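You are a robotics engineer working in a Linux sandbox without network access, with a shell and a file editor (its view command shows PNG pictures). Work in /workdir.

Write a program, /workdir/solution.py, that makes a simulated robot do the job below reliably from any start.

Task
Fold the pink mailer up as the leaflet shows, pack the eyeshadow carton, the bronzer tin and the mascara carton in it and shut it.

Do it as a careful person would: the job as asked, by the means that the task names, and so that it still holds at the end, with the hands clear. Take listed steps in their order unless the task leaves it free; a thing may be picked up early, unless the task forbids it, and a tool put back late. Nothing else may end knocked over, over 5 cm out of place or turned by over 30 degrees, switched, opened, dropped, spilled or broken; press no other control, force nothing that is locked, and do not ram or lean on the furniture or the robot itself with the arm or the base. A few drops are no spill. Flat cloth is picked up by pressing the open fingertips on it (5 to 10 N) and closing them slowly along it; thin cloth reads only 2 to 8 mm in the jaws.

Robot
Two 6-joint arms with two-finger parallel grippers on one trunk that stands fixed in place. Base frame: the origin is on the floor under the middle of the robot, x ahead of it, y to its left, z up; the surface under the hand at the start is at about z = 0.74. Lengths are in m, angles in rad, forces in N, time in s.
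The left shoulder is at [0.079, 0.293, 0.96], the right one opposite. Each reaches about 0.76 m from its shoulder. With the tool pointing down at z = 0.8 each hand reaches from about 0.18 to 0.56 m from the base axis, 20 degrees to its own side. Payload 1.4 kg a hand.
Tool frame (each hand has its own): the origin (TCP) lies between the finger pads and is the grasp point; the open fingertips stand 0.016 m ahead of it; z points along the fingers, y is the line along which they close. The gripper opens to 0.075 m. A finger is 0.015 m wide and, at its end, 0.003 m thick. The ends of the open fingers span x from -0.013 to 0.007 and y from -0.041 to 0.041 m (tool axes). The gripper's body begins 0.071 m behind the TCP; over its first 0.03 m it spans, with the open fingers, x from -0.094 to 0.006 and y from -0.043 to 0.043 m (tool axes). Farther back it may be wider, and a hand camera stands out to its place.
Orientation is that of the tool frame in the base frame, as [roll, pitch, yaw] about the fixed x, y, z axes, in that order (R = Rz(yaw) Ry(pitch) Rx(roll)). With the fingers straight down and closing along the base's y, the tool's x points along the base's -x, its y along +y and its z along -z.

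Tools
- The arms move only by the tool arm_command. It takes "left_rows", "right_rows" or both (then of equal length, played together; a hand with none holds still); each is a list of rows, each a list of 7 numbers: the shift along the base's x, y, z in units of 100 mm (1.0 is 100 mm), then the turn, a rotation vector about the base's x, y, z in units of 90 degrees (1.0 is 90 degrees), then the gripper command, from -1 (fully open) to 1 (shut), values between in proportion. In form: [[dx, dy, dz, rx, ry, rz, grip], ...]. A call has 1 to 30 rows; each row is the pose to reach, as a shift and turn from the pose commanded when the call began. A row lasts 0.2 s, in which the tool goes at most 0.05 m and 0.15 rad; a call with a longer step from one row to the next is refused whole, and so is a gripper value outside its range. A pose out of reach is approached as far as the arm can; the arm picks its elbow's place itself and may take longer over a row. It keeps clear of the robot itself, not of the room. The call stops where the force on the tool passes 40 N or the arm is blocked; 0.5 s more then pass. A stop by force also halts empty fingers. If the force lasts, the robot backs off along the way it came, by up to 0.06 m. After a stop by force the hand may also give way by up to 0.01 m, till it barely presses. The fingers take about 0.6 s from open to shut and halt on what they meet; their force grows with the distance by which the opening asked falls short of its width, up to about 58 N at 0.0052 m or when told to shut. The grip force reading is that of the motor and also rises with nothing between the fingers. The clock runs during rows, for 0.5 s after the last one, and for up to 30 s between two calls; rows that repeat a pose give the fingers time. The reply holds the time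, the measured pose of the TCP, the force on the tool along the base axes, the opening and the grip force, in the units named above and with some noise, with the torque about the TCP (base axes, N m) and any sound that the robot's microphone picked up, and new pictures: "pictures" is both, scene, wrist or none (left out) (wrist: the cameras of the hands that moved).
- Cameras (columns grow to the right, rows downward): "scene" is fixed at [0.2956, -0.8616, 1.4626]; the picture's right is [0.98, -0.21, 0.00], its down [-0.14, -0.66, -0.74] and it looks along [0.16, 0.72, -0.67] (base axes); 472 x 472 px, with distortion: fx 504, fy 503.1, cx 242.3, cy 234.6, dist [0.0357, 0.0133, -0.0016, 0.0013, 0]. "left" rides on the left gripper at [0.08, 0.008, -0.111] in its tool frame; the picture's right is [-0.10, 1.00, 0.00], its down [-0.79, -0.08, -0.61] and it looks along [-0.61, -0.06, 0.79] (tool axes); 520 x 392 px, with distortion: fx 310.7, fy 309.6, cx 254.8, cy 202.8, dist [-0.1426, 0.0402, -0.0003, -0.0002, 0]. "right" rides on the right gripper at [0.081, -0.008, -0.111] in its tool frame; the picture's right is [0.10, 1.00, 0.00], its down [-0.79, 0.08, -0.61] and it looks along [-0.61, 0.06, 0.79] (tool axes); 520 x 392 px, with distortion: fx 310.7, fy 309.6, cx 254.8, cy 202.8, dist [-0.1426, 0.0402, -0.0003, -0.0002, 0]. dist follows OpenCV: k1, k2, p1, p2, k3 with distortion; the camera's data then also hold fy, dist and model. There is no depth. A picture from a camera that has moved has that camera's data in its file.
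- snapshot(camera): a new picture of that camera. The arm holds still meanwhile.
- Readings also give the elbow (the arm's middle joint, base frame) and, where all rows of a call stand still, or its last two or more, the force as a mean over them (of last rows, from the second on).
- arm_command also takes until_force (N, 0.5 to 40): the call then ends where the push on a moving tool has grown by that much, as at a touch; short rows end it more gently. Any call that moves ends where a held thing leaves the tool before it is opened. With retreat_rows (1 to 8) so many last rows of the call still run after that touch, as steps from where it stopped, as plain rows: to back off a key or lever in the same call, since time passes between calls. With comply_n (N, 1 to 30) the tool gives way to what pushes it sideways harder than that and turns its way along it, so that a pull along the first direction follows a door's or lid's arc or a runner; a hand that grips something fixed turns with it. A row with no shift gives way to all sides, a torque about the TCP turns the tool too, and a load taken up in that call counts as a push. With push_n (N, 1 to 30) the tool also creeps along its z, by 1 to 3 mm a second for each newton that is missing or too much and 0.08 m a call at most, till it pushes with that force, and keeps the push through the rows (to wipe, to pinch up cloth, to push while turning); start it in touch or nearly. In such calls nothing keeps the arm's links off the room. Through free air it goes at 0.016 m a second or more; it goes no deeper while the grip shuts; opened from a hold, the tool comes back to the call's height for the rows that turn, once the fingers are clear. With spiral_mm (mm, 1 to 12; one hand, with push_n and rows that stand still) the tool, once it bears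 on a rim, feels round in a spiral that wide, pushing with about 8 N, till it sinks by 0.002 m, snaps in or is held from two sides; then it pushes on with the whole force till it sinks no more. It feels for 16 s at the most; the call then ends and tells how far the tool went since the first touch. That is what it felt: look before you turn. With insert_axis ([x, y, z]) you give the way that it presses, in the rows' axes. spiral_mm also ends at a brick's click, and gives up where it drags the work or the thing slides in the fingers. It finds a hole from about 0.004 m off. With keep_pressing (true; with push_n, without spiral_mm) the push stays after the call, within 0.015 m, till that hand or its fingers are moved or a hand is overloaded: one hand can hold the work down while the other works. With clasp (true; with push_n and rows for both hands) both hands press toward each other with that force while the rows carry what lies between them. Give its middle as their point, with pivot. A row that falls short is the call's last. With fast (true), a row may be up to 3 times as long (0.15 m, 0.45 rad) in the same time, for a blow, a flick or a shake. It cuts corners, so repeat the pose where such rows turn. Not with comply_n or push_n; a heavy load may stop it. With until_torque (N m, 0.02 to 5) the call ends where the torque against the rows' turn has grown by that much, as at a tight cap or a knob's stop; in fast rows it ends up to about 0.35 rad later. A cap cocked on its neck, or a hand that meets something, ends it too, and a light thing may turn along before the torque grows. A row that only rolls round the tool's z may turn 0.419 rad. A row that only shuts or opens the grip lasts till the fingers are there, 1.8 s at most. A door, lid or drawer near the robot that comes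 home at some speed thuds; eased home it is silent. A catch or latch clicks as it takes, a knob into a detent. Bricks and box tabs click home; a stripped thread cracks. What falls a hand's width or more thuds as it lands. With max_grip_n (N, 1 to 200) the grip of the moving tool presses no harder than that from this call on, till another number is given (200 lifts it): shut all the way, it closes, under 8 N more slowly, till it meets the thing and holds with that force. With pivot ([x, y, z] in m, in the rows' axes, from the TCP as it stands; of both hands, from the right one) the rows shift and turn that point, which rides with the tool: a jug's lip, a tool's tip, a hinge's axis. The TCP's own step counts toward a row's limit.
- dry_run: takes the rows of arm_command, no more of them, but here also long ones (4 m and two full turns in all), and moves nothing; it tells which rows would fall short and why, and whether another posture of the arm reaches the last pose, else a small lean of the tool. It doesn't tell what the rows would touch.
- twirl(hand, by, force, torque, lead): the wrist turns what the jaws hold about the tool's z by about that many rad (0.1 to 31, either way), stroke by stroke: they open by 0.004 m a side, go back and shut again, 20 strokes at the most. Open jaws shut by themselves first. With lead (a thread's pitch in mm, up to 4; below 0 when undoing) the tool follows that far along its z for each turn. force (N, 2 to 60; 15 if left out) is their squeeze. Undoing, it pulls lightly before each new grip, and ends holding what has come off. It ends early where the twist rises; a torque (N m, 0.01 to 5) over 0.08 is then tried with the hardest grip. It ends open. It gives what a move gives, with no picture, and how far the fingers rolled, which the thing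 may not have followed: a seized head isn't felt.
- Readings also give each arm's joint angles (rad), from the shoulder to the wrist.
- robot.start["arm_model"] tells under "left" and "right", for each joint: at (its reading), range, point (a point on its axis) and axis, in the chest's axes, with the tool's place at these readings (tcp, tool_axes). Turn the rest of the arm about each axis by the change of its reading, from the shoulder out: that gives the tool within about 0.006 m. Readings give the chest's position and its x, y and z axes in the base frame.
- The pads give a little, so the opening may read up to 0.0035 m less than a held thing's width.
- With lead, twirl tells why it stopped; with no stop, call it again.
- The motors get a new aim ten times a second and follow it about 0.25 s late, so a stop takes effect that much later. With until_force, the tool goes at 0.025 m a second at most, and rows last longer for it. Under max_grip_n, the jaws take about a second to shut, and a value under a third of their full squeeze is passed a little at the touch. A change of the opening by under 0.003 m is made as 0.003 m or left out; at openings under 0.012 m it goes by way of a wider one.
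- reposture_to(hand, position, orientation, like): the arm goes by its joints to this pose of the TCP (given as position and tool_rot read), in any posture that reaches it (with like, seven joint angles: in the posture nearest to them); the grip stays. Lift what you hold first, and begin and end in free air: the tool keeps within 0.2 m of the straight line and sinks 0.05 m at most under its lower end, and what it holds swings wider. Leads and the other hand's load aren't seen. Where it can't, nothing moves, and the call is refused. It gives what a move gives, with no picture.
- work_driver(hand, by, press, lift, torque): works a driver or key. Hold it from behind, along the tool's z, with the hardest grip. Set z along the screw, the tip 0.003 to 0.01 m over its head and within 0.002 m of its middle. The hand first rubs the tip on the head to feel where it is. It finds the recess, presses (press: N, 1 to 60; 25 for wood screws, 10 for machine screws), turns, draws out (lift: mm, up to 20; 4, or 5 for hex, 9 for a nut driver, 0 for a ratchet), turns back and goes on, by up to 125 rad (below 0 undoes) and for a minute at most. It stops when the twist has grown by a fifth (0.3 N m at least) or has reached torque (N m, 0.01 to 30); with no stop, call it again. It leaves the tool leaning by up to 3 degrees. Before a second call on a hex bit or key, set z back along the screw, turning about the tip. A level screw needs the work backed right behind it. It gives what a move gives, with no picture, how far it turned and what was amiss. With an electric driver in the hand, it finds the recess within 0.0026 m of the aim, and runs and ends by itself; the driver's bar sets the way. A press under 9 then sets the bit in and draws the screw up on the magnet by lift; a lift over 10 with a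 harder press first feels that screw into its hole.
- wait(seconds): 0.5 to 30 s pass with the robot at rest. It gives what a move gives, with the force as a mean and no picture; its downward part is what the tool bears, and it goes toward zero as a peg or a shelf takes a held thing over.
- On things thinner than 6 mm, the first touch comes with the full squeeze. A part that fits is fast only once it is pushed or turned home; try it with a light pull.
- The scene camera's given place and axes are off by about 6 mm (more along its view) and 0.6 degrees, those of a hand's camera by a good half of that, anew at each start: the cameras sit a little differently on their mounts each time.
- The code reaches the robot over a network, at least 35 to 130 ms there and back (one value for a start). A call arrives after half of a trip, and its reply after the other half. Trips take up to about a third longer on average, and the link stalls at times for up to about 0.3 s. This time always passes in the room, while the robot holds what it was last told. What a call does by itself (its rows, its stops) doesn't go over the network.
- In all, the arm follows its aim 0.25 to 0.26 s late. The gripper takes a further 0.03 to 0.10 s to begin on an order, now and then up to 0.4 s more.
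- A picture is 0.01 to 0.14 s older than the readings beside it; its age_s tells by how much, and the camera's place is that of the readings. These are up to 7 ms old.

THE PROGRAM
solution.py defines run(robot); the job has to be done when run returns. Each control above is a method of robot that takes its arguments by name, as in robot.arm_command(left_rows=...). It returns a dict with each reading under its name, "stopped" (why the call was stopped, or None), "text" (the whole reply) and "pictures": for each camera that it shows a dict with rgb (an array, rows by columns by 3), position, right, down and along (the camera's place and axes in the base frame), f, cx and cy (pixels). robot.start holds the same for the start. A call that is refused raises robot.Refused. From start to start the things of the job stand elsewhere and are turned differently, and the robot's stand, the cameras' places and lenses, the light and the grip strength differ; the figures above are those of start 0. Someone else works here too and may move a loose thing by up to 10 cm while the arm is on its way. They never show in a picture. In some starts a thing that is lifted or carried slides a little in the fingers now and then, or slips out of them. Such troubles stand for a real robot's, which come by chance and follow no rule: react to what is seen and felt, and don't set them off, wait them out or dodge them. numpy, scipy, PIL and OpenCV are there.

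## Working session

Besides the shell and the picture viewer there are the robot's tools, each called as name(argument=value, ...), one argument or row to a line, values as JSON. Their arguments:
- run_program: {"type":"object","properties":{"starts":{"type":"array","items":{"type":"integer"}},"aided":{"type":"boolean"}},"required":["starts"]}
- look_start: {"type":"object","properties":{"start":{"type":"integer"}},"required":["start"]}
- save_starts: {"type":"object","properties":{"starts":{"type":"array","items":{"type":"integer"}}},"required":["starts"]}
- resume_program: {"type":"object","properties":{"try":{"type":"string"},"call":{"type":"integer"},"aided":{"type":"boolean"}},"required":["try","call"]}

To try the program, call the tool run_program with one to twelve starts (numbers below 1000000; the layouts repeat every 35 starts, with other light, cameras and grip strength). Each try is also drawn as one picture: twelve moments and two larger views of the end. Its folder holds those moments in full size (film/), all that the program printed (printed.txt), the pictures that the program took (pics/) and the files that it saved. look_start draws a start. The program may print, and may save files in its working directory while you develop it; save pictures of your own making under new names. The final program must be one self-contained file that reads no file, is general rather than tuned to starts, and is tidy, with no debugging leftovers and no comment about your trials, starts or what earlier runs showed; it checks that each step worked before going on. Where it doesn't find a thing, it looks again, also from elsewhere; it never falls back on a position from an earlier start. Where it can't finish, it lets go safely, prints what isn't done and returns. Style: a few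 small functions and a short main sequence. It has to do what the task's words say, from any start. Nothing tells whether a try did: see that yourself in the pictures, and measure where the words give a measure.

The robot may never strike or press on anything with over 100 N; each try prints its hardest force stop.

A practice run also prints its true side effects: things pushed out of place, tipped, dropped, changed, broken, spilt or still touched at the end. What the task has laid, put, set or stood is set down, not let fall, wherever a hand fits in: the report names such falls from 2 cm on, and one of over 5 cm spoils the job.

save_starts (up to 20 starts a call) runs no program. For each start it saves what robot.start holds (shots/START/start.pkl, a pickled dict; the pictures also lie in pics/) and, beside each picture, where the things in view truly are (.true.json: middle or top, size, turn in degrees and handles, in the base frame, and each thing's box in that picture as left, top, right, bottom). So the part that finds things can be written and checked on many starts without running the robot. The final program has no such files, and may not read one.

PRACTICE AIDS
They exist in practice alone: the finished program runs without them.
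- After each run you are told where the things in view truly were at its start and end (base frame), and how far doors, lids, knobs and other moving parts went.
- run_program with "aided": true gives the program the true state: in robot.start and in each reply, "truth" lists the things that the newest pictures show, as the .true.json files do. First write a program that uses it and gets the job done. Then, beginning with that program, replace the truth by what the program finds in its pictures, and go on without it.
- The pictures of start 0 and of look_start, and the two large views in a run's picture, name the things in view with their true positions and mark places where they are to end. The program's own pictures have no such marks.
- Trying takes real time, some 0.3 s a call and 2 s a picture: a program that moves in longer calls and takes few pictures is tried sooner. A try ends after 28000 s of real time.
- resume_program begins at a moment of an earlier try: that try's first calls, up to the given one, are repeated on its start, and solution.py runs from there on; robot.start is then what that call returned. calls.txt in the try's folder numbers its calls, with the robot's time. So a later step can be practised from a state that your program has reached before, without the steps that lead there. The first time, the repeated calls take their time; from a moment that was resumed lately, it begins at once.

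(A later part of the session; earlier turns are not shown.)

run_program(
  starts=[94,82,83,79,86,95,70,85],
  aided=true,
)

```text
start 94: the program ran to its end; ended at 1305 s after 533 calls; force stops 0; side effects: none; picture: runs/086_start94/film.png
truly, at the start (base frame, m): pink mailer middle [0.324, -0.085, 0.741], turned -91.0 degrees; eyeshadow carton middle [0.242, 0.227, 0.748], turned 122.0 degrees; pink mailer inside top [0.328, -0.085, 0.743], turned -91.0 degrees; bronzer tin middle [0.369, 0.342, 0.748], turned -96.0 degrees; mascara carton middle [0.388, -0.487, 0.749], turned 164.0 degrees; pink mailer left inner wall middle [0.326, 0.126, 0.741], turned to 0.0 degrees (shut 90.0, open 0.0); pink mailer left wall top middle [0.326, 0.087, 0.741], turned to 0.0 degrees (shut 90.0, open 0.0); pink mailer right outer wall middle [0.322, -0.219, 0.741], turned to -0.0 degrees (shut 90.0, open 0.0); pink mailer right back ear middle [0.413, -0.207, 0.741], turned to 0.0 degrees (shut 90.0, open 0.0); pink mailer right wall top middle [0.322, -0.258, 0.741], turned to 0.0 degrees (shut 90.0, open 0.0); pink mailer left outer wall middle [0.326, 0.049, 0.741], turned to -0.0 degrees (shut 90.0, open 0.0); pink mailer right inner wall middle [0.321, -0.296, 0.741], turned to 0.0 degrees (shut 90.0, open 0.0); pink mailer left front ear middle [0.235, 0.036, 0.741], turned to -0.0 degrees (shut 90.0, open 0.0); pink mailer back wall middle [0.416, -0.087, 0.741], turned to -0.0 degrees (shut 90.0, open 0.0); pink mailer left back ear middle [0.416, 0.034, 0.741], turned to 0.0 degrees (shut 90.0, open 0.0); pink mailer front wall middle [0.232, -0.084, 0.741], turned to 0.0 degrees (shut 90.0, open 0.0)
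truly, at the end (base frame, m): pink mailer right wall top middle [0.392, -0.107, 0.813], turned to 90.1 degrees (shut 90.0, open 0.0); pink mailer left wall top middle [0.387, 0.083, 0.813], turned to 90.2 degrees (shut 90.0, open 0.0); pink mailer right outer wall middle [0.392, -0.111, 0.777], turned to 89.6 degrees (shut 90.0, open 0.0); pink mailer left outer wall middle [0.387, 0.086, 0.777], turned to 89.6 degrees (shut 90.0, open 0.0); pink mailer right inner wall middle [0.391, -0.104, 0.778], turned to 89.3 degrees (shut 90.0, open 0.0); pink mailer left inner wall middle [0.387, 0.079, 0.778], turned to 89.2 degrees (shut 90.0, open 0.0); pink mailer right lid wing middle [0.393, -0.098, 0.784], turned to 92.7 degrees (shut 90.0, open 0.0); pink mailer lid middle [0.39, -0.012, 0.81], turned to 91.4 degrees (shut 90.0, open 0.0); pink mailer front wall middle [0.332, -0.014, 0.777], turned to 89.3 degrees (shut 90.0, open 0.0); red t-shirt middle [0.502, 0.514, 0.783], its own corners (two of the hem, then the upper outer ends) [[0.51, 0.42, 0.743], [0.484, 0.524, 0.742], [0.632, 0.433, 0.752], [0.443, 0.445, 0.741]], the middle of its top edge [0.534, 0.624, 0.745], 12% lying open
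truly, parts that move: pink mailer left inner wall turns from 90 (shut) to 0 (open) degrees: 0 at the start, 0 to 108.8 on the way, 89.2 at the end; pink mailer left wall top turns from 90 (shut) to 0 (open) degrees: 0 at the start, -0.2 to 95.9 on the way, 90.2 at the end; pink mailer right outer wall turns from 90 (shut) to 0 (open) degrees: -0 at the start, -0.1 to 90.4 on the way, 89.6 at the end; pink mailer right back ear turns from 90 (shut) to 0 (open) degrees: 0 at the start, -63 to 155.8 on the way, 89.5 at the end; pink mailer right wall top turns from 90 (shut) to 0 (open) degrees: 0 at the start, -0.1 to 99.3 on the way, 90.1 at the end; pink mailer left outer wall turns from 90 (shut) to 0 (open) degrees: -0 at the start, -0.1 to 90.4 on the way, 89.6 at the end; pink mailer right inner wall turns from 90 (shut) to 0 (open) degrees: 0 at the start, 0 to 108 on the way, 89.3 at the end; pink mailer left front ear turns from 90 (shut) to 0 (open) degrees: -0 at the start, -28.6 to 152.7 on the way, 89.5 at the end
[s0 call 53 t=76]
[s1 call 108 t=195]
[s2 call 172 t=384]
[s3 call 209 t=488]
[s4 call 285 t=722]
[s5 call 323 t=810]
[s6 call 384 t=958]
[s7 call 423 t=1036]
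[s8 call 451 t=1092]
[s9 call 473 t=1130]
[s10 call 519 t=1257]
[s11 call 533 t=1305]
DONE

start 82: the program ran to its end; ended at 1296 s after 578 calls; force stops 3, the hardest at 45 N; side effects: none; picture: runs/086_start82/film.png
truly, at the start (base frame, m): pink mailer middle [0.461, 0.094, 0.741], turned -121.0 degrees; eyeshadow carton middle [0.432, 0.375, 0.748], turned 144.0 degrees; pink mailer inside top [0.465, 0.091, 0.743], turned -121.0 degrees; bronzer tin middle [0.587, 0.409, 0.748], turned 60.0 degrees; mascara carton middle [0.447, -0.389, 0.749], turned -178.0 degrees; pink mailer right inner wall middle [0.354, -0.088, 0.741], turned to 0.0 degrees (shut 90.0, open 0.0); pink mailer right wall top middle [0.373, -0.055, 0.741], turned to 0.0 degrees (shut 90.0, open 0.0); pink mailer right front ear middle [0.322, 0.036, 0.741], turned to -0.0 degrees (shut 90.0, open 0.0); pink mailer right outer wall middle [0.393, -0.022, 0.741], turned to -0.0 degrees (shut 90.0, open 0.0); pink mailer right back ear middle [0.478, -0.056, 0.741], turned to 0.0 degrees (shut 90.0, open 0.0); pink mailer front wall middle [0.382, 0.14, 0.741], turned to 0.0 degrees (shut 90.0, open 0.0); pink mailer right lid wing middle [0.56, -0.097, 0.741], turned to 0.0 degrees (shut 90.0, open 0.0); pink mailer back wall middle [0.541, 0.047, 0.741], turned to -0.0 degrees (shut 90.0, open 0.0); pink mailer lid middle [0.618, 0.001, 0.741], turned to -0.0 degrees (shut 90.0, open 0.0); pink mailer left front ear middle [0.444, 0.243, 0.741], turned to -0.0 degrees (shut 90.0, open 0.0)
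truly, at the end (base frame, m): pink mailer middle [0.383, 0.01, 0.741], turned -87.0 degrees; eyeshadow carton middle [0.385, -0.024, 0.751], turned 92.0 degrees; pink mailer inside top [0.387, 0.01, 0.743], turned -87.0 degrees; bronzer tin middle [0.381, 0.048, 0.751], turned -20.0 degrees; mascara carton middle [0.428, 0.007, 0.752], turned -87.0 degrees; pink mailer left lid wing middle [0.411, 0.094, 0.868], turned to 99.0 degrees (shut 90.0, open 0.0); pink mailer left wall top middle [0.378, 0.105, 0.812], turned to 93.0 degrees (shut 90.0, open 0.0); pink mailer left outer wall middle [0.378, 0.108, 0.777], turned to 89.6 degrees (shut 90.0, open 0.0); pink mailer left inner wall middle [0.378, 0.101, 0.777], turned to 86.4 degrees (shut 90.0, open 0.0); pink mailer right lid wing middle [0.42, -0.075, 0.868], turned to 90.8 degrees (shut 90.0, open 0.0); pink mailer tuck flap middle [0.417, 0.011, 0.941], turned to 55.9 degrees (shut 90.0, open 0.0); pink mailer right wall top middle [0.388, -0.085, 0.812], turned to 90.6 degrees (shut 90.0, open 0.0); pink mailer lid middle [0.442, 0.013, 0.867], turned to -0.6 degrees (shut 90.0, open 0.0); pink mailer right outer wall middle [0.388, -0.089, 0.777], turned to 89.6 degrees (shut 90.0, open 0.0); pink mailer right inner wall middle [0.388, -0.082, 0.777], turned to 88.8 degrees (shut 90.0, open 0.0); pink mailer front wall middle [0.326, 0.007, 0.777], turned to 89.1 degrees (shut 90.0, open 0.0)
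truly, parts that move: pink mailer right inner wall turns from 90 (shut) to 0 (open) degrees: 0 at the start, 0 to 110.2 on the way, 88.8 at the end; pink mailer right wall top turns from 90 (shut) to 0 (open) degrees: 0 at the start, -0.1 to 99.5 on the way, 90.6 at the end; pink mailer right front ear turns from 90 (shut) to 0 (open) degrees: -0 at the start, -62.8 to 155 on the way, 89.5 at the end; pink mailer right outer wall turns from 90 (shut) to 0 (open) degrees: -0 at the start, -0.3 to 90.4 on the way, 89.6 at the end; pink mailer right back ear turns from 90 (shut) to 0 (open) degrees: 0 at the start, -43.2 to 154.8 on the way, 89.5 at the end; pink mailer front wall turns from 90 (shut) to 0 (open) degrees: 0 at the start, 0 to 156.4 on the way, 89.1 at the end; pink mailer right lid wing turns from 90 (shut) to 0 (open) degrees: 0 at the start, 0 to 153.5 on the way, 90.8 at the end; pink mailer back wall turns from 90 (shut) to 0 (open) degrees: -0 at the start, -0.4 to 152.1 on the way, 89.3 at the end
[s0 call 52 t=73]
[s1 call 94 t=166]
[s2 call 154 t=331]
[s3 call 181 t=416]
[s4 call 256 t=645]
[s5 call 294 t=733]
332 TROUBLE stopped in row 8 (left hand): the force on the tool passed its limit at 45 N (the readings are from af
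[s6 call 372 t=902]
[s7 call 424 t=1004]
[s8 call 446 t=1045]
[s9 call 468 t=1084]
[s10 call 514 t=1210]
516 TROUBLE a pose is out of the left arm's reach
527 TROUBLE a pose is out of the left arm's reach
538 TROUBLE a pose is out of the left arm's reach
549 TROUBLE a pose is out of the left arm's reach
560 TROUBLE a pose is out of the left arm's reach
FAILED shutting the lid a pose is out of the left arm's reach

start 83: the program ran to its end; ended at 1294 s after 533 calls; force stops 0; side effects: none; picture: runs/086_start83/film.png
truly, at the start (base frame, m): pink mailer middle [0.351, 0.12, 0.741], turned -104.0 degrees; eyeshadow carton middle [0.289, 0.372, 0.748], turned -175.0 degrees; pink mailer inside top [0.355, 0.119, 0.743], turned -104.0 degrees; bronzer tin middle [0.513, 0.337, 0.748], turned 104.0 degrees; mascara carton middle [0.424, -0.39, 0.749], turned -120.0 degrees; pink mailer right outer wall middle [0.318, -0.01, 0.741], turned to -0.0 degrees (shut 90.0, open 0.0); pink mailer right wall top middle [0.309, -0.048, 0.741], turned to 0.0 degrees (shut 90.0, open 0.0); pink mailer right front ear middle [0.234, 0.025, 0.741], turned to -0.0 degrees (shut 90.0, open 0.0); pink mailer right inner wall middle [0.3, -0.085, 0.741], turned to 0.0 degrees (shut 90.0, open 0.0); pink mailer right back ear middle [0.409, -0.019, 0.741], turned to 0.0 degrees (shut 90.0, open 0.0); pink mailer front wall middle [0.262, 0.142, 0.741], turned to 0.0 degrees (shut 90.0, open 0.0); pink mailer left front ear middle [0.292, 0.258, 0.741], turned to -0.0 degrees (shut 90.0, open 0.0); pink mailer left outer wall middle [0.383, 0.25, 0.741], turned to -0.0 degrees (shut 90.0, open 0.0); pink mailer back wall middle [0.44, 0.097, 0.741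], turned to -0.0 degrees (shut 90.0, open 0.0); pink mailer left wall top middle [0.393, 0.287, 0.741], turned to 0.0 degrees (shut 90.0, open 0.0); pink mailer left inner wall middle [0.402, 0.325, 0.741], turned to 0.0 degrees (shut 90.0, open 0.0)
truly, at the end (base frame, m): pink mailer right wall top middle [0.382, -0.098, 0.813], turned to 90.2 degrees (shut 90.0, open 0.0); pink mailer left wall top middle [0.374, 0.092, 0.813], turned to 89.6 degrees (shut 90.0, open 0.0); pink mailer right outer wall middle [0.382, -0.102, 0.777], turned to 89.6 degrees (shut 90.0, open 0.0); pink mailer left outer wall middle [0.374, 0.095, 0.777], turned to 89.6 degrees (shut 90.0, open 0.0); pink mailer right inner wall middle [0.382, -0.094, 0.778], turned to 89.2 degrees (shut 90.0, open 0.0); pink mailer right lid wing middle [0.383, -0.089, 0.784], turned to 92.3 degrees (shut 90.0, open 0.0); pink mailer left inner wall middle [0.374, 0.088, 0.778], turned to 89.8 degrees (shut 90.0, open 0.0); pink mailer left lid wing middle [0.376, 0.083, 0.784], turned to 93.0 degrees (shut 90.0, open 0.0); pink mailer lid middle [0.378, -0.003, 0.81], turned to 91.4 degrees (shut 90.0, open 0.0); pink mailer front wall middle [0.321, -0.005, 0.777], turned to 89.3 degrees (shut 90.0, open 0.0); red t-shirt middle [0.553, 0.614, 0.784], its own corners (two of the hem, then the upper outer ends) [[0.56, 0.52, 0.743], [0.534, 0.624, 0.742], [0.681, 0.533, 0.752], [0.493, 0.545, 0.741]], the middle of its top edge [0.584, 0.724, 0.745], 12% lying open
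truly, parts that move: pink mailer right outer wall turns from 90 (shut) to 0 (open) degrees: -0 at the start, -0.1 to 90.4 on the way, 89.6 at the end; pink mailer right wall top turns from 90 (shut) to 0 (open) degrees: 0 at the start, -0.1 to 99.1 on the way, 90.2 at the end; pink mailer right front ear turns from 90 (shut) to 0 (open) degrees: -0 at the start, -40.2 to 157.5 on the way, 89.5 at the end; pink mailer right inner wall turns from 90 (shut) to 0 (open) degrees: 0 at the start, 0 to 107 on the way, 89.2 at the end; pink mailer right back ear turns from 90 (shut) to 0 (open) degrees: 0 at the start, -36.6 to 154.7 on the way, 89.5 at the end; pink mailer front wall turns from 90 (shut) to 0 (open) degrees: 0 at the start, 0 to 150.2 on the way, 89.3 at the end; pink mailer left front ear turns from 90 (shut) to 0 (open) degrees: -0 at the start, -40.2 to 156.4 on the way, 89.5 at the end; pink mailer left outer wall turns from 90 (shut) to 0 (open) degrees: -0 at the start, -0 to 91 on the way, 89.6 at the end
[s0 call 53 t=76]
[s1 call 95 t=168]
[s2 call 163 t=356]
[s3 call 190 t=440]
[s4 call 265 t=670]
[s5 call 303 t=759]
[s6 call 360 t=900]
[s7 call 429 t=1044]
[s8 call 451 t=1084]
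[s9 call 473 t=1123]
[s10 call 519 t=1247]
[s11 call 533 t=1294]
DONE

start 79: the program ran to its end; ended at 1346 s after 578 calls; force stops 0; side effects: none; picture: runs/086_start79/film.png
truly, at the start (base frame, m): pink mailer middle [0.428, -0.028, 0.741], turned -68.0 degrees; eyeshadow carton middle [0.478, 0.372, 0.748], turned -162.0 degrees; pink mailer inside top [0.432, -0.027, 0.743], turned -68.0 degrees; bronzer tin middle [0.603, 0.346, 0.748], turned -40.0 degrees; mascara carton middle [0.531, -0.422, 0.749], turned 132.0 degrees; pink mailer front wall middle [0.343, -0.063, 0.741], turned to 0.0 degrees (shut 90.0, open 0.0); pink mailer right front ear middle [0.389, -0.174, 0.741], turned to -0.0 degrees (shut 90.0, open 0.0); pink mailer right outer wall middle [0.478, -0.153, 0.741], turned to -0.0 degrees (shut 90.0, open 0.0); pink mailer left front ear middle [0.3, 0.049, 0.741], turned to -0.0 degrees (shut 90.0, open 0.0); pink mailer right wall top middle [0.493, -0.189, 0.741], turned to 0.0 degrees (shut 90.0, open 0.0); pink mailer right inner wall middle [0.507, -0.224, 0.741], turned to 0.0 degrees (shut 90.0, open 0.0); pink mailer left outer wall middle [0.378, 0.096, 0.741], turned to -0.0 degrees (shut 90.0, open 0.0); pink mailer back wall middle [0.514, 0.006, 0.741], turned to -0.0 degrees (shut 90.0, open 0.0); pink mailer right back ear middle [0.557, -0.106, 0.741], turned to 0.0 degrees (shut 90.0, open 0.0); pink mailer left wall top middle [0.364, 0.132, 0.741], turned to 0.0 degrees (shut 90.0, open 0.0); pink mailer left back ear middle [0.468, 0.117, 0.741], turned to 0.0 degrees (shut 90.0, open 0.0)
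truly, at the end (base frame, m): pink mailer middle [0.397, -0.001, 0.741], turned -92.0 degrees; eyeshadow carton middle [0.391, -0.032, 0.751], turned 87.0 degrees; pink mailer inside top [0.401, -0.001, 0.743], turned -92.0 degrees; bronzer tin middle [0.394, 0.04, 0.751], turned -131.0 degrees; mascara carton middle [0.441, -0.006, 0.752], turned -92.0 degrees; pink mailer right lid wing middle [0.427, -0.087, 0.868], turned to 94.0 degrees (shut 90.0, open 0.0); pink mailer left lid wing middle [0.432, 0.084, 0.868], turned to 91.1 degrees (shut 90.0, open 0.0); pink mailer right wall top middle [0.394, -0.096, 0.812], turned to 90.9 degrees (shut 90.0, open 0.0); pink mailer left wall top middle [0.4, 0.094, 0.813], turned to 89.7 degrees (shut 90.0, open 0.0); pink mailer right outer wall middle [0.394, -0.1, 0.777], turned to 89.6 degrees (shut 90.0, open 0.0); pink mailer tuck flap middle [0.432, -0.002, 0.941], turned to 56.0 degrees (shut 90.0, open 0.0); pink mailer left outer wall middle [0.4, 0.097, 0.777], turned to 89.6 degrees (shut 90.0, open 0.0); pink mailer right inner wall middle [0.394, -0.093, 0.777], turned to 88.5 degrees (shut 90.0, open 0.0); pink mailer left inner wall middle [0.4, 0.09, 0.778], turned to 89.8 degrees (shut 90.0, open 0.0); pink mailer lid middle [0.456, -0.003, 0.867], turned to -1.0 degrees (shut 90.0, open 0.0); pink mailer front wall middle [0.34, 0.0, 0.777], turned to 89.1 degrees (shut 90.0, open 0.0)
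truly, parts that move: pink mailer front wall turns from 90 (shut) to 0 (open) degrees: 0 at the start, 0 to 147.5 on the way, 89.1 at the end; pink mailer right front ear turns from 90 (shut) to 0 (open) degrees: -0 at the start, -29.1 to 159 on the way, 89.5 at the end; pink mailer right outer wall turns from 90 (shut) to 0 (open) degrees: -0 at the start, -0 to 90.4 on the way, 89.6 at the end; pink mailer left front ear turns from 90 (shut) to 0 (open) degrees: -0 at the start, -29.1 to 154.4 on the way, 89.5 at the end; pink mailer right wall top turns from 90 (shut) to 0 (open) degrees: 0 at the start, -0.1 to 99.3 on the way, 90.9 at the end; pink mailer right inner wall turns from 90 (shut) to 0 (open) degrees: 0 at the start, 0 to 110.3 on the way, 88.5 at the end; pink mailer left outer wall turns from 90 (shut) to 0 (open) degrees: -0 at the start, -0.1 to 91.1 on the way, 89.6 at the end; pink mailer back wall turns from 90 (shut) to 0 (open) degrees: -0 at the start, -0.1 to 151.5 on the way, 89.3 at the end
[s0 call 53 t=78]
[s1 call 90 t=159]
[s2 call 145 t=322]
[s3 call 172 t=408]
[s4 call 248 t=645]
[s5 call 286 t=736]
[s6 call 344 t=884]
[s7 call 409 t=1017]
[s8 call 432 t=1061]
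[s9 call 454 t=1098]
[s10 call 510 t=1245]
512 TROUBLE a pose is out of the left arm's reach
525 TROUBLE a pose is out of the left arm's reach
534 TROUBLE a pose is out of the left arm's reach
546 TROUBLE a pose is out of the left arm's reach
558 TROUBLE a pose is out of the left arm's reach
FAILED shutting the lid a pose is out of the left arm's reach

start 86: the program ran to its end; ended at 1404 s after 585 calls; force stops 0; side effects: none; picture: runs/086_start86/film.png
truly, at the start (base frame, m): pink mailer middle [0.329, -0.028, 0.741], turned -77.0 degrees; eyeshadow carton middle [0.259, 0.306, 0.748], turned 174.0 degrees; pink mailer inside top [0.332, -0.028, 0.743], turned -77.0 degrees; bronzer tin middle [0.431, 0.3, 0.748], turned 150.0 degrees; mascara carton middle [0.296, -0.439, 0.749], turned -146.0 degrees; pink mailer left back ear middle [0.39, 0.109, 0.741], turned to 0.0 degrees (shut 90.0, open 0.0); pink mailer left wall top middle [0.29, 0.14, 0.741], turned to 0.0 degrees (shut 90.0, open 0.0); pink mailer left inner wall middle [0.282, 0.177, 0.741], turned to 0.0 degrees (shut 90.0, open 0.0); pink mailer left outer wall middle [0.299, 0.102, 0.741], turned to -0.0 degrees (shut 90.0, open 0.0); pink mailer right outer wall middle [0.358, -0.159, 0.741], turned to -0.0 degrees (shut 90.0, open 0.0); pink mailer left lid wing middle [0.481, 0.123, 0.741], turned to 0.0 degrees (shut 90.0, open 0.0); pink mailer right front ear middle [0.267, -0.166, 0.741], turned to -0.0 degrees (shut 90.0, open 0.0); pink mailer front wall middle [0.239, -0.049, 0.741], turned to 0.0 degrees (shut 90.0, open 0.0); pink mailer right wall top middle [0.367, -0.197, 0.741], turned to 0.0 degrees (shut 90.0, open 0.0); pink mailer right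 back ear middle [0.444, -0.125, 0.741], turned to 0.0 degrees (shut 90.0, open 0.0); pink mailer right inner wall middle [0.376, -0.234, 0.741], turned to 0.0 degrees (shut 90.0, open 0.0)
truly, at the end (base frame, m): pink mailer left wall top middle [0.375, 0.091, 0.813], turned to 90.1 degrees (shut 90.0, open 0.0); pink mailer right wall top middle [0.382, -0.1, 0.813], turned to 89.7 degrees (shut 90.0, open 0.0); pink mailer left outer wall middle [0.374, 0.094, 0.777], turned to 89.6 degrees (shut 90.0, open 0.0); pink mailer right outer wall middle [0.382, -0.103, 0.777], turned to 89.6 degrees (shut 90.0, open 0.0); pink mailer left inner wall middle [0.375, 0.087, 0.778], turned to 89.3 degrees (shut 90.0, open 0.0); pink mailer left lid wing middle [0.377, 0.081, 0.784], turned to 93.3 degrees (shut 90.0, open 0.0); pink mailer right inner wall middle [0.381, -0.096, 0.778], turned to 89.8 degrees (shut 90.0, open 0.0); pink mailer lid middle [0.378, -0.005, 0.81], turned to 91.4 degrees (shut 90.0, open 0.0); pink mailer front wall middle [0.321, -0.007, 0.777], turned to 89.4 degrees (shut 90.0, open 0.0); red t-shirt middle [0.503, 0.564, 0.784], its own corners (two of the hem, then the upper outer ends) [[0.51, 0.47, 0.743], [0.484, 0.574, 0.742], [0.631, 0.483, 0.752], [0.443, 0.495, 0.741]], the middle of its top edge [0.534, 0.674, 0.745], 12% lying open
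truly, parts that move: pink mailer left back ear turns from 90 (shut) to 0 (open) degrees: 0 at the start, -61.2 to 162.3 on the way, 89.5 at the end; pink mailer left wall top turns from 90 (shut) to 0 (open) degrees: 0 at the start, -0.3 to 94.3 on the way, 90.1 at the end; pink mailer left inner wall turns from 90 (shut) to 0 (open) degrees: 0 at the start, 0 to 109.7 on the way, 89.3 at the end; pink mailer left outer wall turns from 90 (shut) to 0 (open) degrees: -0 at the start, -0.5 to 90.8 on the way, 89.6 at the end; pink mailer right outer wall turns from 90 (shut) to 0 (open) degrees: -0 at the start, -0.2 to 90.4 on the way, 89.6 at the end; pink mailer left lid wing turns from 90 (shut) to 0 (open) degrees: 0 at the start, 0 to 157.4 on the way, 93.3 at the end; pink mailer right front ear turns from 90 (shut) to 0 (open) degrees: -0 at the start, -29.7 to 158.5 on the way, 89.5 at the end; pink mailer front wall turns from 90 (shut) to 0 (open) degrees: 0 at the start, 0 to 147.6 on the way, 89.4 at the end
[s0 call 53 t=76]
[s1 call 142 t=264]
[s2 call 203 t=436]
[s3 call 240 t=542]
[s4 call 316 t=777]
[s5 call 354 t=867]
[s6 call 417 t=1024]
[s7 call 481 t=1152]
[s8 call 503 t=1192]
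[s9 call 525 t=1228]
[s10 call 571 t=1356]
[s11 call 585 t=1404]
DONE

start 95: the program ran to its end; ended at 1326 s after 538 calls; force stops 0; side effects: none; picture: runs/086_start95/film.png
truly, at the start (base frame, m): pink mailer middle [0.286, -0.059, 0.741], turned -74.0 degrees; eyeshadow carton middle [0.325, 0.337, 0.748], turned -82.0 degrees; pink mailer inside top [0.29, -0.058, 0.743], turned -74.0 degrees; bronzer tin middle [0.464, 0.262, 0.748], turned 4.0 degrees; mascara carton middle [0.375, -0.383, 0.749], turned -95.0 degrees; pink mailer right outer wall middle [0.323, -0.188, 0.741], turned to -0.0 degrees (shut 90.0, open 0.0); pink mailer right back ear middle [0.406, -0.15, 0.741], turned to 0.0 degrees (shut 90.0, open 0.0); pink mailer right front ear middle [0.232, -0.2, 0.741], turned to -0.0 degrees (shut 90.0, open 0.0); pink mailer back wall middle [0.375, -0.034, 0.741], turned to -0.0 degrees (shut 90.0, open 0.0); pink mailer front wall middle [0.198, -0.085, 0.741], turned to 0.0 degrees (shut 90.0, open 0.0); pink mailer right wall top middle [0.334, -0.226, 0.741], turned to 0.0 degrees (shut 90.0, open 0.0); pink mailer left lid wing middle [0.43, 0.1, 0.741], turned to 0.0 degrees (shut 90.0, open 0.0); pink mailer left back ear middle [0.34, 0.081, 0.741], turned to 0.0 degrees (shut 90.0, open 0.0); pink mailer right inner wall middle [0.344, -0.262, 0.741], turned to 0.0 degrees (shut 90.0, open 0.0); pink mailer left inner wall middle [0.228, 0.143, 0.741], turned to 0.0 degrees (shut 90.0, open 0.0); pink mailer left wall top middle [0.238, 0.107, 0.741], turned to 0.0 degrees (shut 90.0, open 0.0)
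truly, at the end (base frame, m): pink mailer left wall top middle [0.361, 0.085, 0.813], turned to 90.1 degrees (shut 90.0, open 0.0); pink mailer right wall top middle [0.37, -0.105, 0.813], turned to 89.7 degrees (shut 90.0, open 0.0); pink mailer left outer wall middle [0.36, 0.089, 0.777], turned to 89.6 degrees (shut 90.0, open 0.0); pink mailer right outer wall middle [0.37, -0.108, 0.777], turned to 89.6 degrees (shut 90.0, open 0.0); pink mailer left lid wing middle [0.363, 0.078, 0.784], turned to 89.7 degrees (shut 90.0, open 0.0); pink mailer left inner wall middle [0.361, 0.082, 0.778], turned to 89.3 degrees (shut 90.0, open 0.0); pink mailer right inner wall middle [0.37, -0.101, 0.778], turned to 89.7 degrees (shut 90.0, open 0.0); pink mailer right lid wing middle [0.372, -0.095, 0.784], turned to 93.1 degrees (shut 90.0, open 0.0); pink mailer lid middle [0.366, -0.01, 0.81], turned to 91.4 degrees (shut 90.0, open 0.0); pink mailer front wall middle [0.309, -0.012, 0.777], turned to 89.3 degrees (shut 90.0, open 0.0); red t-shirt middle [0.502, 0.514, 0.783], its own corners (two of the hem, then the upper outer ends) [[0.51, 0.42, 0.743], [0.484, 0.524, 0.742], [0.632, 0.433, 0.752], [0.443, 0.445, 0.741]], the middle of its top edge [0.534, 0.624, 0.745], 12% lying open
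truly, parts that move: pink mailer right outer wall turns from 90 (shut) to 0 (open) degrees: -0 at the start, -0 to 90.4 on the way, 89.6 at the end; pink mailer right back ear turns from 90 (shut) to 0 (open) degrees: 0 at the start, -66.6 to 158.4 on the way, 89.5 at the end; pink mailer right front ear turns from 90 (shut) to 0 (open) degrees: -0 at the start, -27.9 to 160.1 on the way, 89.5 at the end; pink mailer back wall turns from 90 (shut) to 0 (open) degrees: -0 at the start, -0.2 to 158.8 on the way, 91 at the end; pink mailer front wall turns from 90 (shut) to 0 (open) degrees: 0 at the start, 0 to 147.3 on the way, 89.3 at the end; pink mailer right wall top turns from 90 (shut) to 0 (open) degrees: 0 at the start, -0.1 to 99.2 on the way, 89.7 at the end; pink mailer left lid wing turns from 90 (shut) to 0 (open) degrees: 0 at the start, 0 to 151.4 on the way, 89.7 at the end; pink mailer left back ear turns from 90 (shut) to 0 (open) degrees: 0 at the start, -66.6 to 155.1 on the way, 89.5 at the end
[s0 call 52 t=74]
[s1 call 111 t=211]
[s2 call 187 t=423]
[s3 call 224 t=530]
[s4 call 301 t=765]
[s5 call 339 t=855]
[s6 call 399 t=1001]
[s7 call 434 t=1073]
[s8 call 456 t=1113]
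[s9 call 478 t=1152]
[s10 call 524 t=1278]
[s11 call 538 t=1326]
DONE

start 70: the program ran to its end; ended at 1277 s after 517 calls; force stops 1, the hardest at 40 N; side effects: none; picture: runs/086_start70/film.png
truly, at the start (base frame, m): pink mailer middle [0.478, -0.037, 0.741], turned -151.0 degrees; eyeshadow carton middle [0.379, 0.263, 0.748], turned 55.0 degrees; pink mailer inside top [0.479, -0.041, 0.743], turned -151.0 degrees; bronzer tin middle [0.537, 0.27, 0.748], turned 6.0 degrees; mascara carton middle [0.432, -0.478, 0.749], turned 160.0 degrees; pink mailer right inner wall middle [0.294, -0.141, 0.741], turned to -0.0 degrees (shut 90.0, open 0.0); pink mailer right wall top middle [0.327, -0.122, 0.741], turned to -0.0 degrees (shut 90.0, open 0.0); pink mailer right outer wall middle [0.361, -0.103, 0.741], turned to -0.0 degrees (shut 90.0, open 0.0); pink mailer right back ear middle [0.418, -0.175, 0.741], turned to 0.0 degrees (shut 90.0, open 0.0); pink mailer right front ear middle [0.328, -0.017, 0.741], turned to -0.0 degrees (shut 90.0, open 0.0); pink mailer right lid wing middle [0.468, -0.252, 0.741], turned to 0.0 degrees (shut 90.0, open 0.0); pink mailer back wall middle [0.523, -0.117, 0.741], turned to -0.0 degrees (shut 90.0, open 0.0); pink mailer front wall middle [0.432, 0.043, 0.741], turned to 0.0 degrees (shut 90.0, open 0.0); pink mailer lid middle [0.567, -0.196, 0.741], turned to -0.0 degrees (shut 90.0, open 0.0); pink mailer tuck flap middle [0.61, -0.272, 0.741], turned to -0.0 degrees (shut 90.0, open 0.0); pink mailer left back ear middle [0.627, -0.057, 0.741], turned to 0.0 degrees (shut 90.0, open 0.0)
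truly, at the end (base frame, m): pink mailer left wall top middle [0.366, 0.106, 0.813], turned to 89.5 degrees (shut 90.0, open 0.0); pink mailer right wall top middle [0.384, -0.084, 0.812], turned to 90.4 degrees (shut 90.0, open 0.0); pink mailer left outer wall middle [0.365, 0.109, 0.777], turned to 89.6 degrees (shut 90.0, open 0.0); pink mailer left inner wall middle [0.366, 0.102, 0.778], turned to 89.9 degrees (shut 90.0, open 0.0); pink mailer right outer wall middle [0.384, -0.087, 0.777], turned to 89.6 degrees (shut 90.0, open 0.0); pink mailer right inner wall middle [0.383, -0.08, 0.778], turned to 89.0 degrees (shut 90.0, open 0.0); pink mailer lid middle [0.375, 0.011, 0.81], turned to 91.3 degrees (shut 90.0, open 0.0); pink mailer front wall middle [0.318, 0.006, 0.777], turned to 89.3 degrees (shut 90.0, open 0.0); red t-shirt middle [0.653, 0.514, 0.784], its own corners (two of the hem, then the upper outer ends) [[0.66, 0.42, 0.743], [0.634, 0.524, 0.742], [0.781, 0.433, 0.752], [0.593, 0.445, 0.741]], the middle of its top edge [0.684, 0.624, 0.745], 12% lying open
truly, parts that move: pink mailer right inner wall turns from 90 (shut) to 0 (open) degrees: -0 at the start, -0.1 to 107.7 on the way, 89 at the end; pink mailer right wall top turns from 90 (shut) to 0 (open) degrees: -0 at the start, -0.1 to 99.4 on the way, 90.4 at the end; pink mailer right outer wall turns from 90 (shut) to 0 (open) degrees: -0 at the start, -0.1 to 90.4 on the way, 89.6 at the end; pink mailer right back ear turns from 90 (shut) to 0 (open) degrees: 0 at the start, -34.2 to 149.8 on the way, 89.5 at the end; pink mailer right front ear turns from 90 (shut) to 0 (open) degrees: -0 at the start, -39.4 to 155.7 on the way, 89.5 at the end; pink mailer right lid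 wing turns from 90 (shut) to 0 (open) degrees: 0 at the start, 0 to 155.1 on the way, 91.9 at the end; pink mailer back wall turns from 90 (shut) to 0 (open) degrees: -0 at the start, -0.7 to 149.8 on the way, 91.1 at the end; pink mailer front wall turns from 90 (shut) to 0 (open) degrees: 0 at the start, 0 to 150 on the way, 89.3 at the end
[s0 call 53 t=77]
[s1 call 78 t=136]
[s2 call 145 t=335]
169 TROUBLE stopped in row 9 (left hand): the force on the tool passed its limit at 40 N (the readings are from af
[s3 call 208 t=493]
[s4 call 283 t=726]
[s5 call 321 t=814]
[s6 call 378 t=957]
[s7 call 413 t=1025]
[s8 call 435 t=1065]
[s9 call 457 t=1104]
[s10 call 503 t=1229]
[s11 call 517 t=1277]
DONE

start 85: the program ran to its end; ended at 1345 s after 556 calls; force stops 1, the hardest at 40 N; side effects: none; picture: runs/086_start85/film.png
truly, at the start (base frame, m): pink mailer middle [0.317, -0.014, 0.741], turned -154.0 degrees; eyeshadow carton middle [0.249, 0.218, 0.748], turned -65.0 degrees; pink mailer inside top [0.319, -0.018, 0.743], turned -154.0 degrees; bronzer tin middle [0.459, 0.25, 0.748], turned 127.0 degrees; mascara carton middle [0.346, -0.503, 0.749], turned -103.0 degrees; pink mailer front wall middle [0.277, 0.068, 0.741], turned to 0.0 degrees (shut 90.0, open 0.0); pink mailer left front ear middle [0.386, 0.119, 0.741], turned to -0.0 degrees (shut 90.0, open 0.0); pink mailer left outer wall middle [0.438, 0.044, 0.741], turned to -0.0 degrees (shut 90.0, open 0.0); pink mailer left wall top middle [0.473, 0.061, 0.741], turned to 0.0 degrees (shut 90.0, open 0.0); pink mailer right front ear middle [0.169, 0.015, 0.741], turned to -0.0 degrees (shut 90.0, open 0.0); pink mailer right back ear middle [0.248, -0.148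, 0.741], turned to 0.0 degrees (shut 90.0, open 0.0); pink mailer left inner wall middle [0.507, 0.077, 0.741], turned to 0.0 degrees (shut 90.0, open 0.0); pink mailer right lid wing middle [0.294, -0.228, 0.741], turned to 0.0 degrees (shut 90.0, open 0.0); pink mailer back wall middle [0.357, -0.097, 0.741], turned to -0.0 degrees (shut 90.0, open 0.0); pink mailer lid middle [0.396, -0.179, 0.741], turned to -0.0 degrees (shut 90.0, open 0.0); pink mailer left back ear middle [0.464, -0.044, 0.741], turned to 0.0 degrees (shut 90.0, open 0.0)
truly, at the end (base frame, m): pink mailer right wall top middle [0.376, -0.093, 0.813], turned to 90.2 degrees (shut 90.0, open 0.0); pink mailer left wall top middle [0.366, 0.097, 0.813], turned to 89.2 degrees (shut 90.0, open 0.0); pink mailer right outer wall middle [0.376, -0.097, 0.777], turned to 89.6 degrees (shut 90.0, open 0.0); pink mailer left outer wall middle [0.366, 0.1, 0.777], turned to 89.6 degrees (shut 90.0, open 0.0); pink mailer right inner wall middle [0.376, -0.089, 0.778], turned to 89.2 degrees (shut 90.0, open 0.0); pink mailer right lid wing middle [0.377, -0.084, 0.784], turned to 91.9 degrees (shut 90.0, open 0.0); pink mailer left inner wall middle [0.366, 0.093, 0.778], turned to 90.2 degrees (shut 90.0, open 0.0); red t-shirt middle [0.497, 0.465, 0.776], its own corners (two of the hem, then the upper outer ends) [[0.508, 0.366, 0.742], [0.483, 0.475, 0.742], [0.632, 0.383, 0.752], [0.438, 0.397, 0.741]], the middle of its top edge [0.537, 0.575, 0.744], 13% lying open; pink mailer lid middle [0.371, 0.002, 0.81], turned to 91.5 degrees (shut 90.0, open 0.0); pink mailer front wall middle [0.314, -0.001, 0.777], turned to 89.4 degrees (shut 90.0, open 0.0)
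truly, parts that move: pink mailer front wall turns from 90 (shut) to 0 (open) degrees: 0 at the start, 0 to 149.7 on the way, 89.4 at the end; pink mailer left front ear turns from 90 (shut) to 0 (open) degrees: -0 at the start, -38.4 to 158.3 on the way, 89.5 at the end; pink mailer left outer wall turns from 90 (shut) to 0 (open) degrees: -0 at the start, -0 to 91.2 on the way, 89.6 at the end; pink mailer left wall top turns from 90 (shut) to 0 (open) degrees: 0 at the start, -0.2 to 91.4 on the way, 89.2 at the end; pink mailer right front ear turns from 90 (shut) to 0 (open) degrees: -0 at the start, -38.4 to 150.7 on the way, 89.5 at the end; pink mailer right back ear turns from 90 (shut) to 0 (open) degrees: 0 at the start, -58.8 to 156.2 on the way, 89.5 at the end; pink mailer left inner wall turns from 90 (shut) to 0 (open) degrees: 0 at the start, 0 to 110.2 on the way, 90.2 at the end; pink mailer right lid wing turns from 90 (shut) to 0 (open) degrees: 0 at the start, -0.1 to 155 on the way, 91.9 at the end
[s0 call 53 t=76]
[s1 call 106 t=192]
141 TROUBLE stopped in row 12 (right hand): the force on the tool passed its limit at 40 N (the readings are from 
[s2 call 191 t=411]
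[s3 call 228 t=516]
[s4 call 304 t=750]
[s5 call 342 t=839]
[s6 call 401 t=981]
[s7 call 440 t=1065]
[s8 call 468 t=1120]
[s9 call 496 t=1173]
[s10 call 542 t=1298]
[s11 call 556 t=1345]
DONE
```

```bash
cd /workdir; cp tmp/final_v2.py solution.py; for d in runs/086_start*; do echo "== ${d:5} cracks $(grep -cE '^[0-9]+ down ' $d/log.txt)"; grep -E 'lid down|FAULT|TROUBLE|FAILED' $d/log.txt | sed 's/ @.*//; s/ lid=.*//' | cut -c1-170; done
```

```text
== 086_start70 cracks 3
169 FAULT stopped in row 9 (left hand): the force on the tool passed its limit at 40 N (the readings are from after the stop); the commanded pose is now the measured one 
169 TROUBLE stopped in row 9 (left hand): the force on the tool passed its limit at 40 N (the readings are from after the stop); the commanded pose is now the measured on
509 lid down [-1. -4.  3.]
510 lid down [ 4. -6. -3.]
== 086_start79 cracks 2
512 TROUBLE a pose is out of the left arm's reach 
525 TROUBLE a pose is out of the left arm's reach 
534 TROUBLE a pose is out of the left arm's reach 
546 TROUBLE a pose is out of the left arm's reach 
558 TROUBLE a pose is out of the left arm's reach 
FAILED a pose is out of the left arm's reach
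== 086_start82 cracks 3
314 FAULT stopped in row 18 (left hand): the arm was blocked; the commanded pose is now the measured one [[0.56, 0.64, 2.0, 0.06, 1.97, 0.5]]
318 FAULT stopped in row 12 (left hand): the force on the tool passed its limit at 42 N (the readings are from after the stop); the commanded pose is now the measured one
322 FAULT stopped in row 13 (left hand): the force on the tool passed its limit at 44 N (the readings are from after the stop); the commanded pose is now the measured one
332 FAULT stopped in row 8 (left hand): the force on the tool passed its limit at 45 N (the readings are from after the stop); the commanded pose is now the measured one 
332 TROUBLE stopped in row 8 (left hand): the force on the tool passed its limit at 45 N (the readings are from after the stop); the commanded pose is now the measured on
516 TROUBLE a pose is out of the left arm's reach 
527 TROUBLE a pose is out of the left arm's reach 
538 TROUBLE a pose is out of the left arm's reach 
549 TROUBLE a pose is out of the left arm's reach 
560 TROUBLE a pose is out of the left arm's reach 
FAILED a pose is out of the left arm's reach
== 086_start83 cracks 3
525 lid down [-1. -4.  2.]
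526 lid down [ 4. -7. -2.]
== 086_start85 cracks 3
141 FAULT stopped in row 12 (right hand): the force on the tool passed its limit at 40 N (the readings are from after the stop); the commanded pose is now the measured on
141 TROUBLE stopped in row 12 (right hand): the force on the tool passed its limit at 40 N (the readings are from after the stop); the commanded pose is now the measured 
548 lid down [ 8. -4.  4.]
549 lid down [14. -3. -1.]
== 086_start86 cracks 2
577 lid down [-5. -5.  3.]
578 lid down [ 7. -5. -1.]
== 086_start94 cracks 3
525 lid down [-2. -4.  5.] BW=91
526 lid down [ 8. -5. -1.]
== 086_start95 cracks 3
530 lid down [ 1. -6.  4.]
531 lid down [10. -5. -2.]
```

```bash
cd /workdir; cp tmp/final_v1.py solution.py; for s in 79 82; do echo == $s; awk '/# the lid/{f=1} f' runs/086_start$s/log.txt | cut -c1-150 | head -22; done; echo; awk '/# the inner/{f=1} /# packing/{f=0} f' runs/086_start82/log.txt | cut -c1-200 | head -24; echo; grep -B4 -m1 FAULT runs/086_start70/log.txt | cut -c1-260;  grep -B4 -m1 FAULT runs/086_start85/log.txt | cut -c1-260; for s in 70 83 85 86 94 95; do awk '/# shutting/{f=1} f' runs/086_start$s/log.txt | grep == | cut -c1-110 | tr '\n' ' '; echo; done
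```

```text
== 79
# the lid's wings and flap
457 pinched 2.7 l[ -0. -56.  45.] e[-0. -0. -2.] @384,-3,0,-85,0 BW=89 bron=377,39,11,-124,0 masc=428,-2,12,-85,0
464 == 379,0,-90 err 3,0,0.1 | @388,0,0,-90,0 eyes=383,-31,11,89,0 bron=385,41,11,-129,0 masc=432,-3,12,-90,0
470 left wing l[-50.  39. 120.] e[-1.  1. -0.] @390,0,0,-89,0 LLW=154 lid=-4 eyes=385,-31,11,89,0 masc=434,-3,12,-90,0
478 == 381,0,-90 err 3,0,-0.7 | LLW=91 lid=-2
484 right wing r[ 50.  41. 121.] e[ 1.  2. -1.] lid=-4 RLW=158
492 == 383,1,-90 err 3,1,-0.3 | @392,0,0,-90,0 lid=-1 RLW=94 bron=388,42,11,-129,0
500 flap bent 2.4 r[ 27.  64. 184.] e[ 2. -1.  5.] @398,-1,0,-91,0 BW=85 lid=-11 TF=96 eyes=392,-31,11,87,0 bron=394,41,11,-130,0 masc=441,-5,12,-92,0
510 == 386,-1,-92 err 1,0,0.2 | BW=89 lid=-1 TF=56
# shutting the lid
512 == 386,-1,-92 err 1,-0,0.2 | 
512 TROUBLE a pose is out of the left arm's reach 
524 == 385,-1,-92 err 0,0,0.1 | 
525 TROUBLE a pose is out of the left arm's reach 
534 == 386,-2,-92 err 1,-1,0.0 | 
534 TROUBLE a pose is out of the left arm's reach 
546 == 385,-1,-92 err 0,0,0.2 | 
546 TROUBLE a pose is out of the left arm's reach 
558 == 386,-1,-92 err 1,-0,0.2 | 
558 TROUBLE a pose is out of the left arm's reach 
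570 == 386,-1,-92 err 1,0,0.1 | 
FAILED a pose is out of the left arm's reach
== 82
# the lid's wings and flap
474 left wing l[-45.  44. 118.] e[ 5.  4. -3.] @370,12,0,-85,0 LLW=167 lid=-3 eyes=374,-22,11,94,0 masc=415,10,12,-85,0
482 == 377,1,-87 err 2,2,-1.6 LIW:90/86 | LLW=99
488 right wing r[ 50.  38. 119.] e[ 1.  1. -2.] RLW=154 bron=367,49,11,-18,0
496 == 381,2,-88 err 3,2,-1.9 LIW:90/86 LLW:95/99 | @373,13,0,-86,0 lid=-1 RLW=91 eyes=376,-21,11,93,0 bron=370,51,11,-19,0 masc=418,10,12,-87,0
504 flap bent 2.3 r[ 27.  66. 184.] e[2. 0. 6.] @382,12,0,-87,0 BW=85 lid=-11 TF=96 eyes=385,-22,11,93,0 bron=380,50,11,-19,0 masc=427,9,12,-87,0
514 == 388,-2,-89 err -0,1,-1.8 LIW:90/86 | @383,10,0,-87,0 BW=89 lid=-1 TF=56 eyes=385,-24,11,92,0 bron=381,48,11,-20,0 masc=428,7,12,-87,0
# shutting the lid
516 == 388,-2,-89 err -0,1,-1.8 LIW:90/86 | 
516 TROUBLE a pose is out of the left arm's reach 
527 == 388,-2,-89 err -0,1,-1.8 LIW:90/86 | 
527 TROUBLE a pose is out of the left arm's reach 
538 == 388,-2,-89 err -0,1,-1.8 LIW:90/86 | 
538 TROUBLE a pose is out of the left arm's reach 
549 == 389,-2,-89 err 0,1,-1.7 LIW:90/86 | 
549 TROUBLE a pose is out of the left arm's reach 
560 == 388,-2,-89 err -0,0,-1.9 LIW:90/86 | 
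560 TROUBLE a pose is out of the left arm's reach 
571 == 388,-2,-89 err -0,1,-1.8 LIW:90/86 | 
FAILED a pose is out of the left arm's reach

# the inner side walls
297 pinched 2.5 l[ -1. -58.  45.] e[-1.  1. -2.] @422,-12,0,-88,0
304 == 430,-0,-90 err 3,1,-2.0 LFE:86/80 | @422,11,0,-88,0 FW=91 LOW=9
311 rolled w32.8 l[-84.  17.  20.] e[3. 1. 3.] FW=87 LBE=92 LFE=93 LIW=83 LOW=90 LWT=76 eyes=432,298,8,-177,0
314 FAULT stopped in row 18 (left hand): the arm was blocked; the commanded pose is now the measured one [[0.56, 0.64, 2.0, 0.06, 1.97, 0.5]]
316 G9 w8.8 a90.0 b69.3 u92.0 z1.5 c0 | w8.8 a90.3 b75.3 u92.1 z0.8 c0 | w17.8 a89.8 b74.1 u90.9 z1.0 c0 l[-100.   10.   13.] e[-7. -7. -6.] LBE=90 LFE=90 LIW=105
318 FAULT stopped in row 12 (left hand): the force on the tool passed its limit at 42 N (the readings are from after the stop); the commanded pose is now the measured one [[0.55, 0.63, 1.99, 0.11, 1.9
322 FAULT stopped in row 13 (left hand): the force on the tool passed its limit at 44 N (the readings are from after the stop); the commanded pose is now the measured one [[0.55, 0.64, 1.99, 0.11, 1.9
322 G7 w9.2 a90.3 b74.2 u92.1 z0.9 c0 | w9.4 a90.0 b82.1 u92.0 z0.0 c2 | seated w18.4 a90.2 b89.9 u91.7 z-0.9 c2 l[-96.   9.  11.] e[0. 0. 0.] BW=87 LIW=90 LWT=90
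329 == 431,-0,-90 err 1,2,-1.4 | @424,11,0,-89,0
332 FAULT stopped in row 8 (left hand): the force on the tool passed its limit at 45 N (the readings are from after the stop); the commanded pose is now the measured one [[0.56, 0.58, 1.68, 0.81, 1.49
332 TROUBLE stopped in row 8 (left hand): the force on the tool passed its limit at 45 N (the readings are from after the stop); the commanded pose is now the measured one @421,14,0,-88,0 LIW=86 LWT=9
344 == 430,1,-90 err 3,1,-1.6 LIW:90/86 | 
351 rolled w34.2 r[81. 16. 22.] e[-6.  0.  5.] @422,12,0,-88,0 lid=-2 RIW=56 ROW=90 RWT=99
359 G32 w8.6 a90.0 b69.8 u92.0 z1.4 c2 | w18.7 a89.9 b69.3 u90.5 z1.5 c2 r[90. 16. 22.] e[-0.  0.  3.] RBE=90 RFE=90 RIW=110 RWT=69
365 G9 w9.2 a89.9 b72.7 u92.0 z1.1 c2 | w9.2 a90.2 b90.7 u92.1 z-1.0 c4 | seated w18.0 a89.6 b90.7 u91.7 z-0.9 c4 r[92.  6.  5.] e[ -2. -10.  -5.] FW=89 RIW=89 RWT=91
372 == 432,-0,-89 err 3,1,-1.3 LIW:90/86 | BW=89

148 pinched 2.4 l[  0. -59.  45.] e[ 0. -1. -2.] 
155 == 371,1,-117 err 2,2,-0.8 | @376,11,1,-116,0
158 pinched 2.4 l[ -1. -60.  43.] e[-1. -3. -4.] @373,13,1,-116,0
166 == 368,6,-115 err 2,2,-1.3 | @373,15,1,-114,1
169 FAULT stopped in row 9 (left hand): the force on the tool passed its limit at 40 N (the readings are from after the stop); the commanded pose is now the measured one [[0.69, 0.64, 1.92, 0.24, 1.44, -0.2]]
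110 dragged l[-155.  -68.    1.] e[-3. -5.  1.] r[150.  67.   1.] e[-2.  4.  1.] @368,3,1,-128,0
115 == 375,1,-128 err -2,1,0.2 | 
125 down -15 r[ 23. -84.   2.] e[1. 5. 1.] shut 74.0 r[ 23. -84.   2.] e[1. 5. 1.] > w 47.4 r[ 20. -73.  15.] e[-2.  9. -8.] @375,-1,1,-128,0 FW=5
131 == 372,4,-129 err -2,0,-0.1 | @365,6,1,-129,0
141 FAULT stopped in row 12 (right hand): the force on the tool passed its limit at 40 N (the readings are from after the stop); the commanded pose is now the measured one [[0.81, 0.94, 1.33, 0.91, 1.18, -0.06]]
505 == 376,1,-87 err 3,-0,-0.9 LLW:87/92 |  517 == 370,3,-86 err 2,3,-0.7 LLW:87/92 |  
521 == 378,-3,-89 err 1,-1,-0.0 |  533 == 371,-2,-88 err 0,2,0.3 lid:86/91 |  
544 == 387,-3,-89 err 0,-1,0.5 RLW:96/92 |  556 == 381,-1,-87 err 1,-1,-0.0 RLW:96/92 |  
573 == 380,-2,-89 err 0,-1,0.2 |  585 == 376,1,-88 err 1,3,0.3 lid:86/91 |  
521 == 386,-3,-89 err -0,1,0.4 LLW:89/93 |  533 == 383,-2,-88 err -0,3,1.1 lid:86/91 TF:120/88 LLW:89/93 |  
526 == 370,-1,-87 err -2,2,1.1 |  538 == 367,-3,-86 err -1,2,0.8 |  
```

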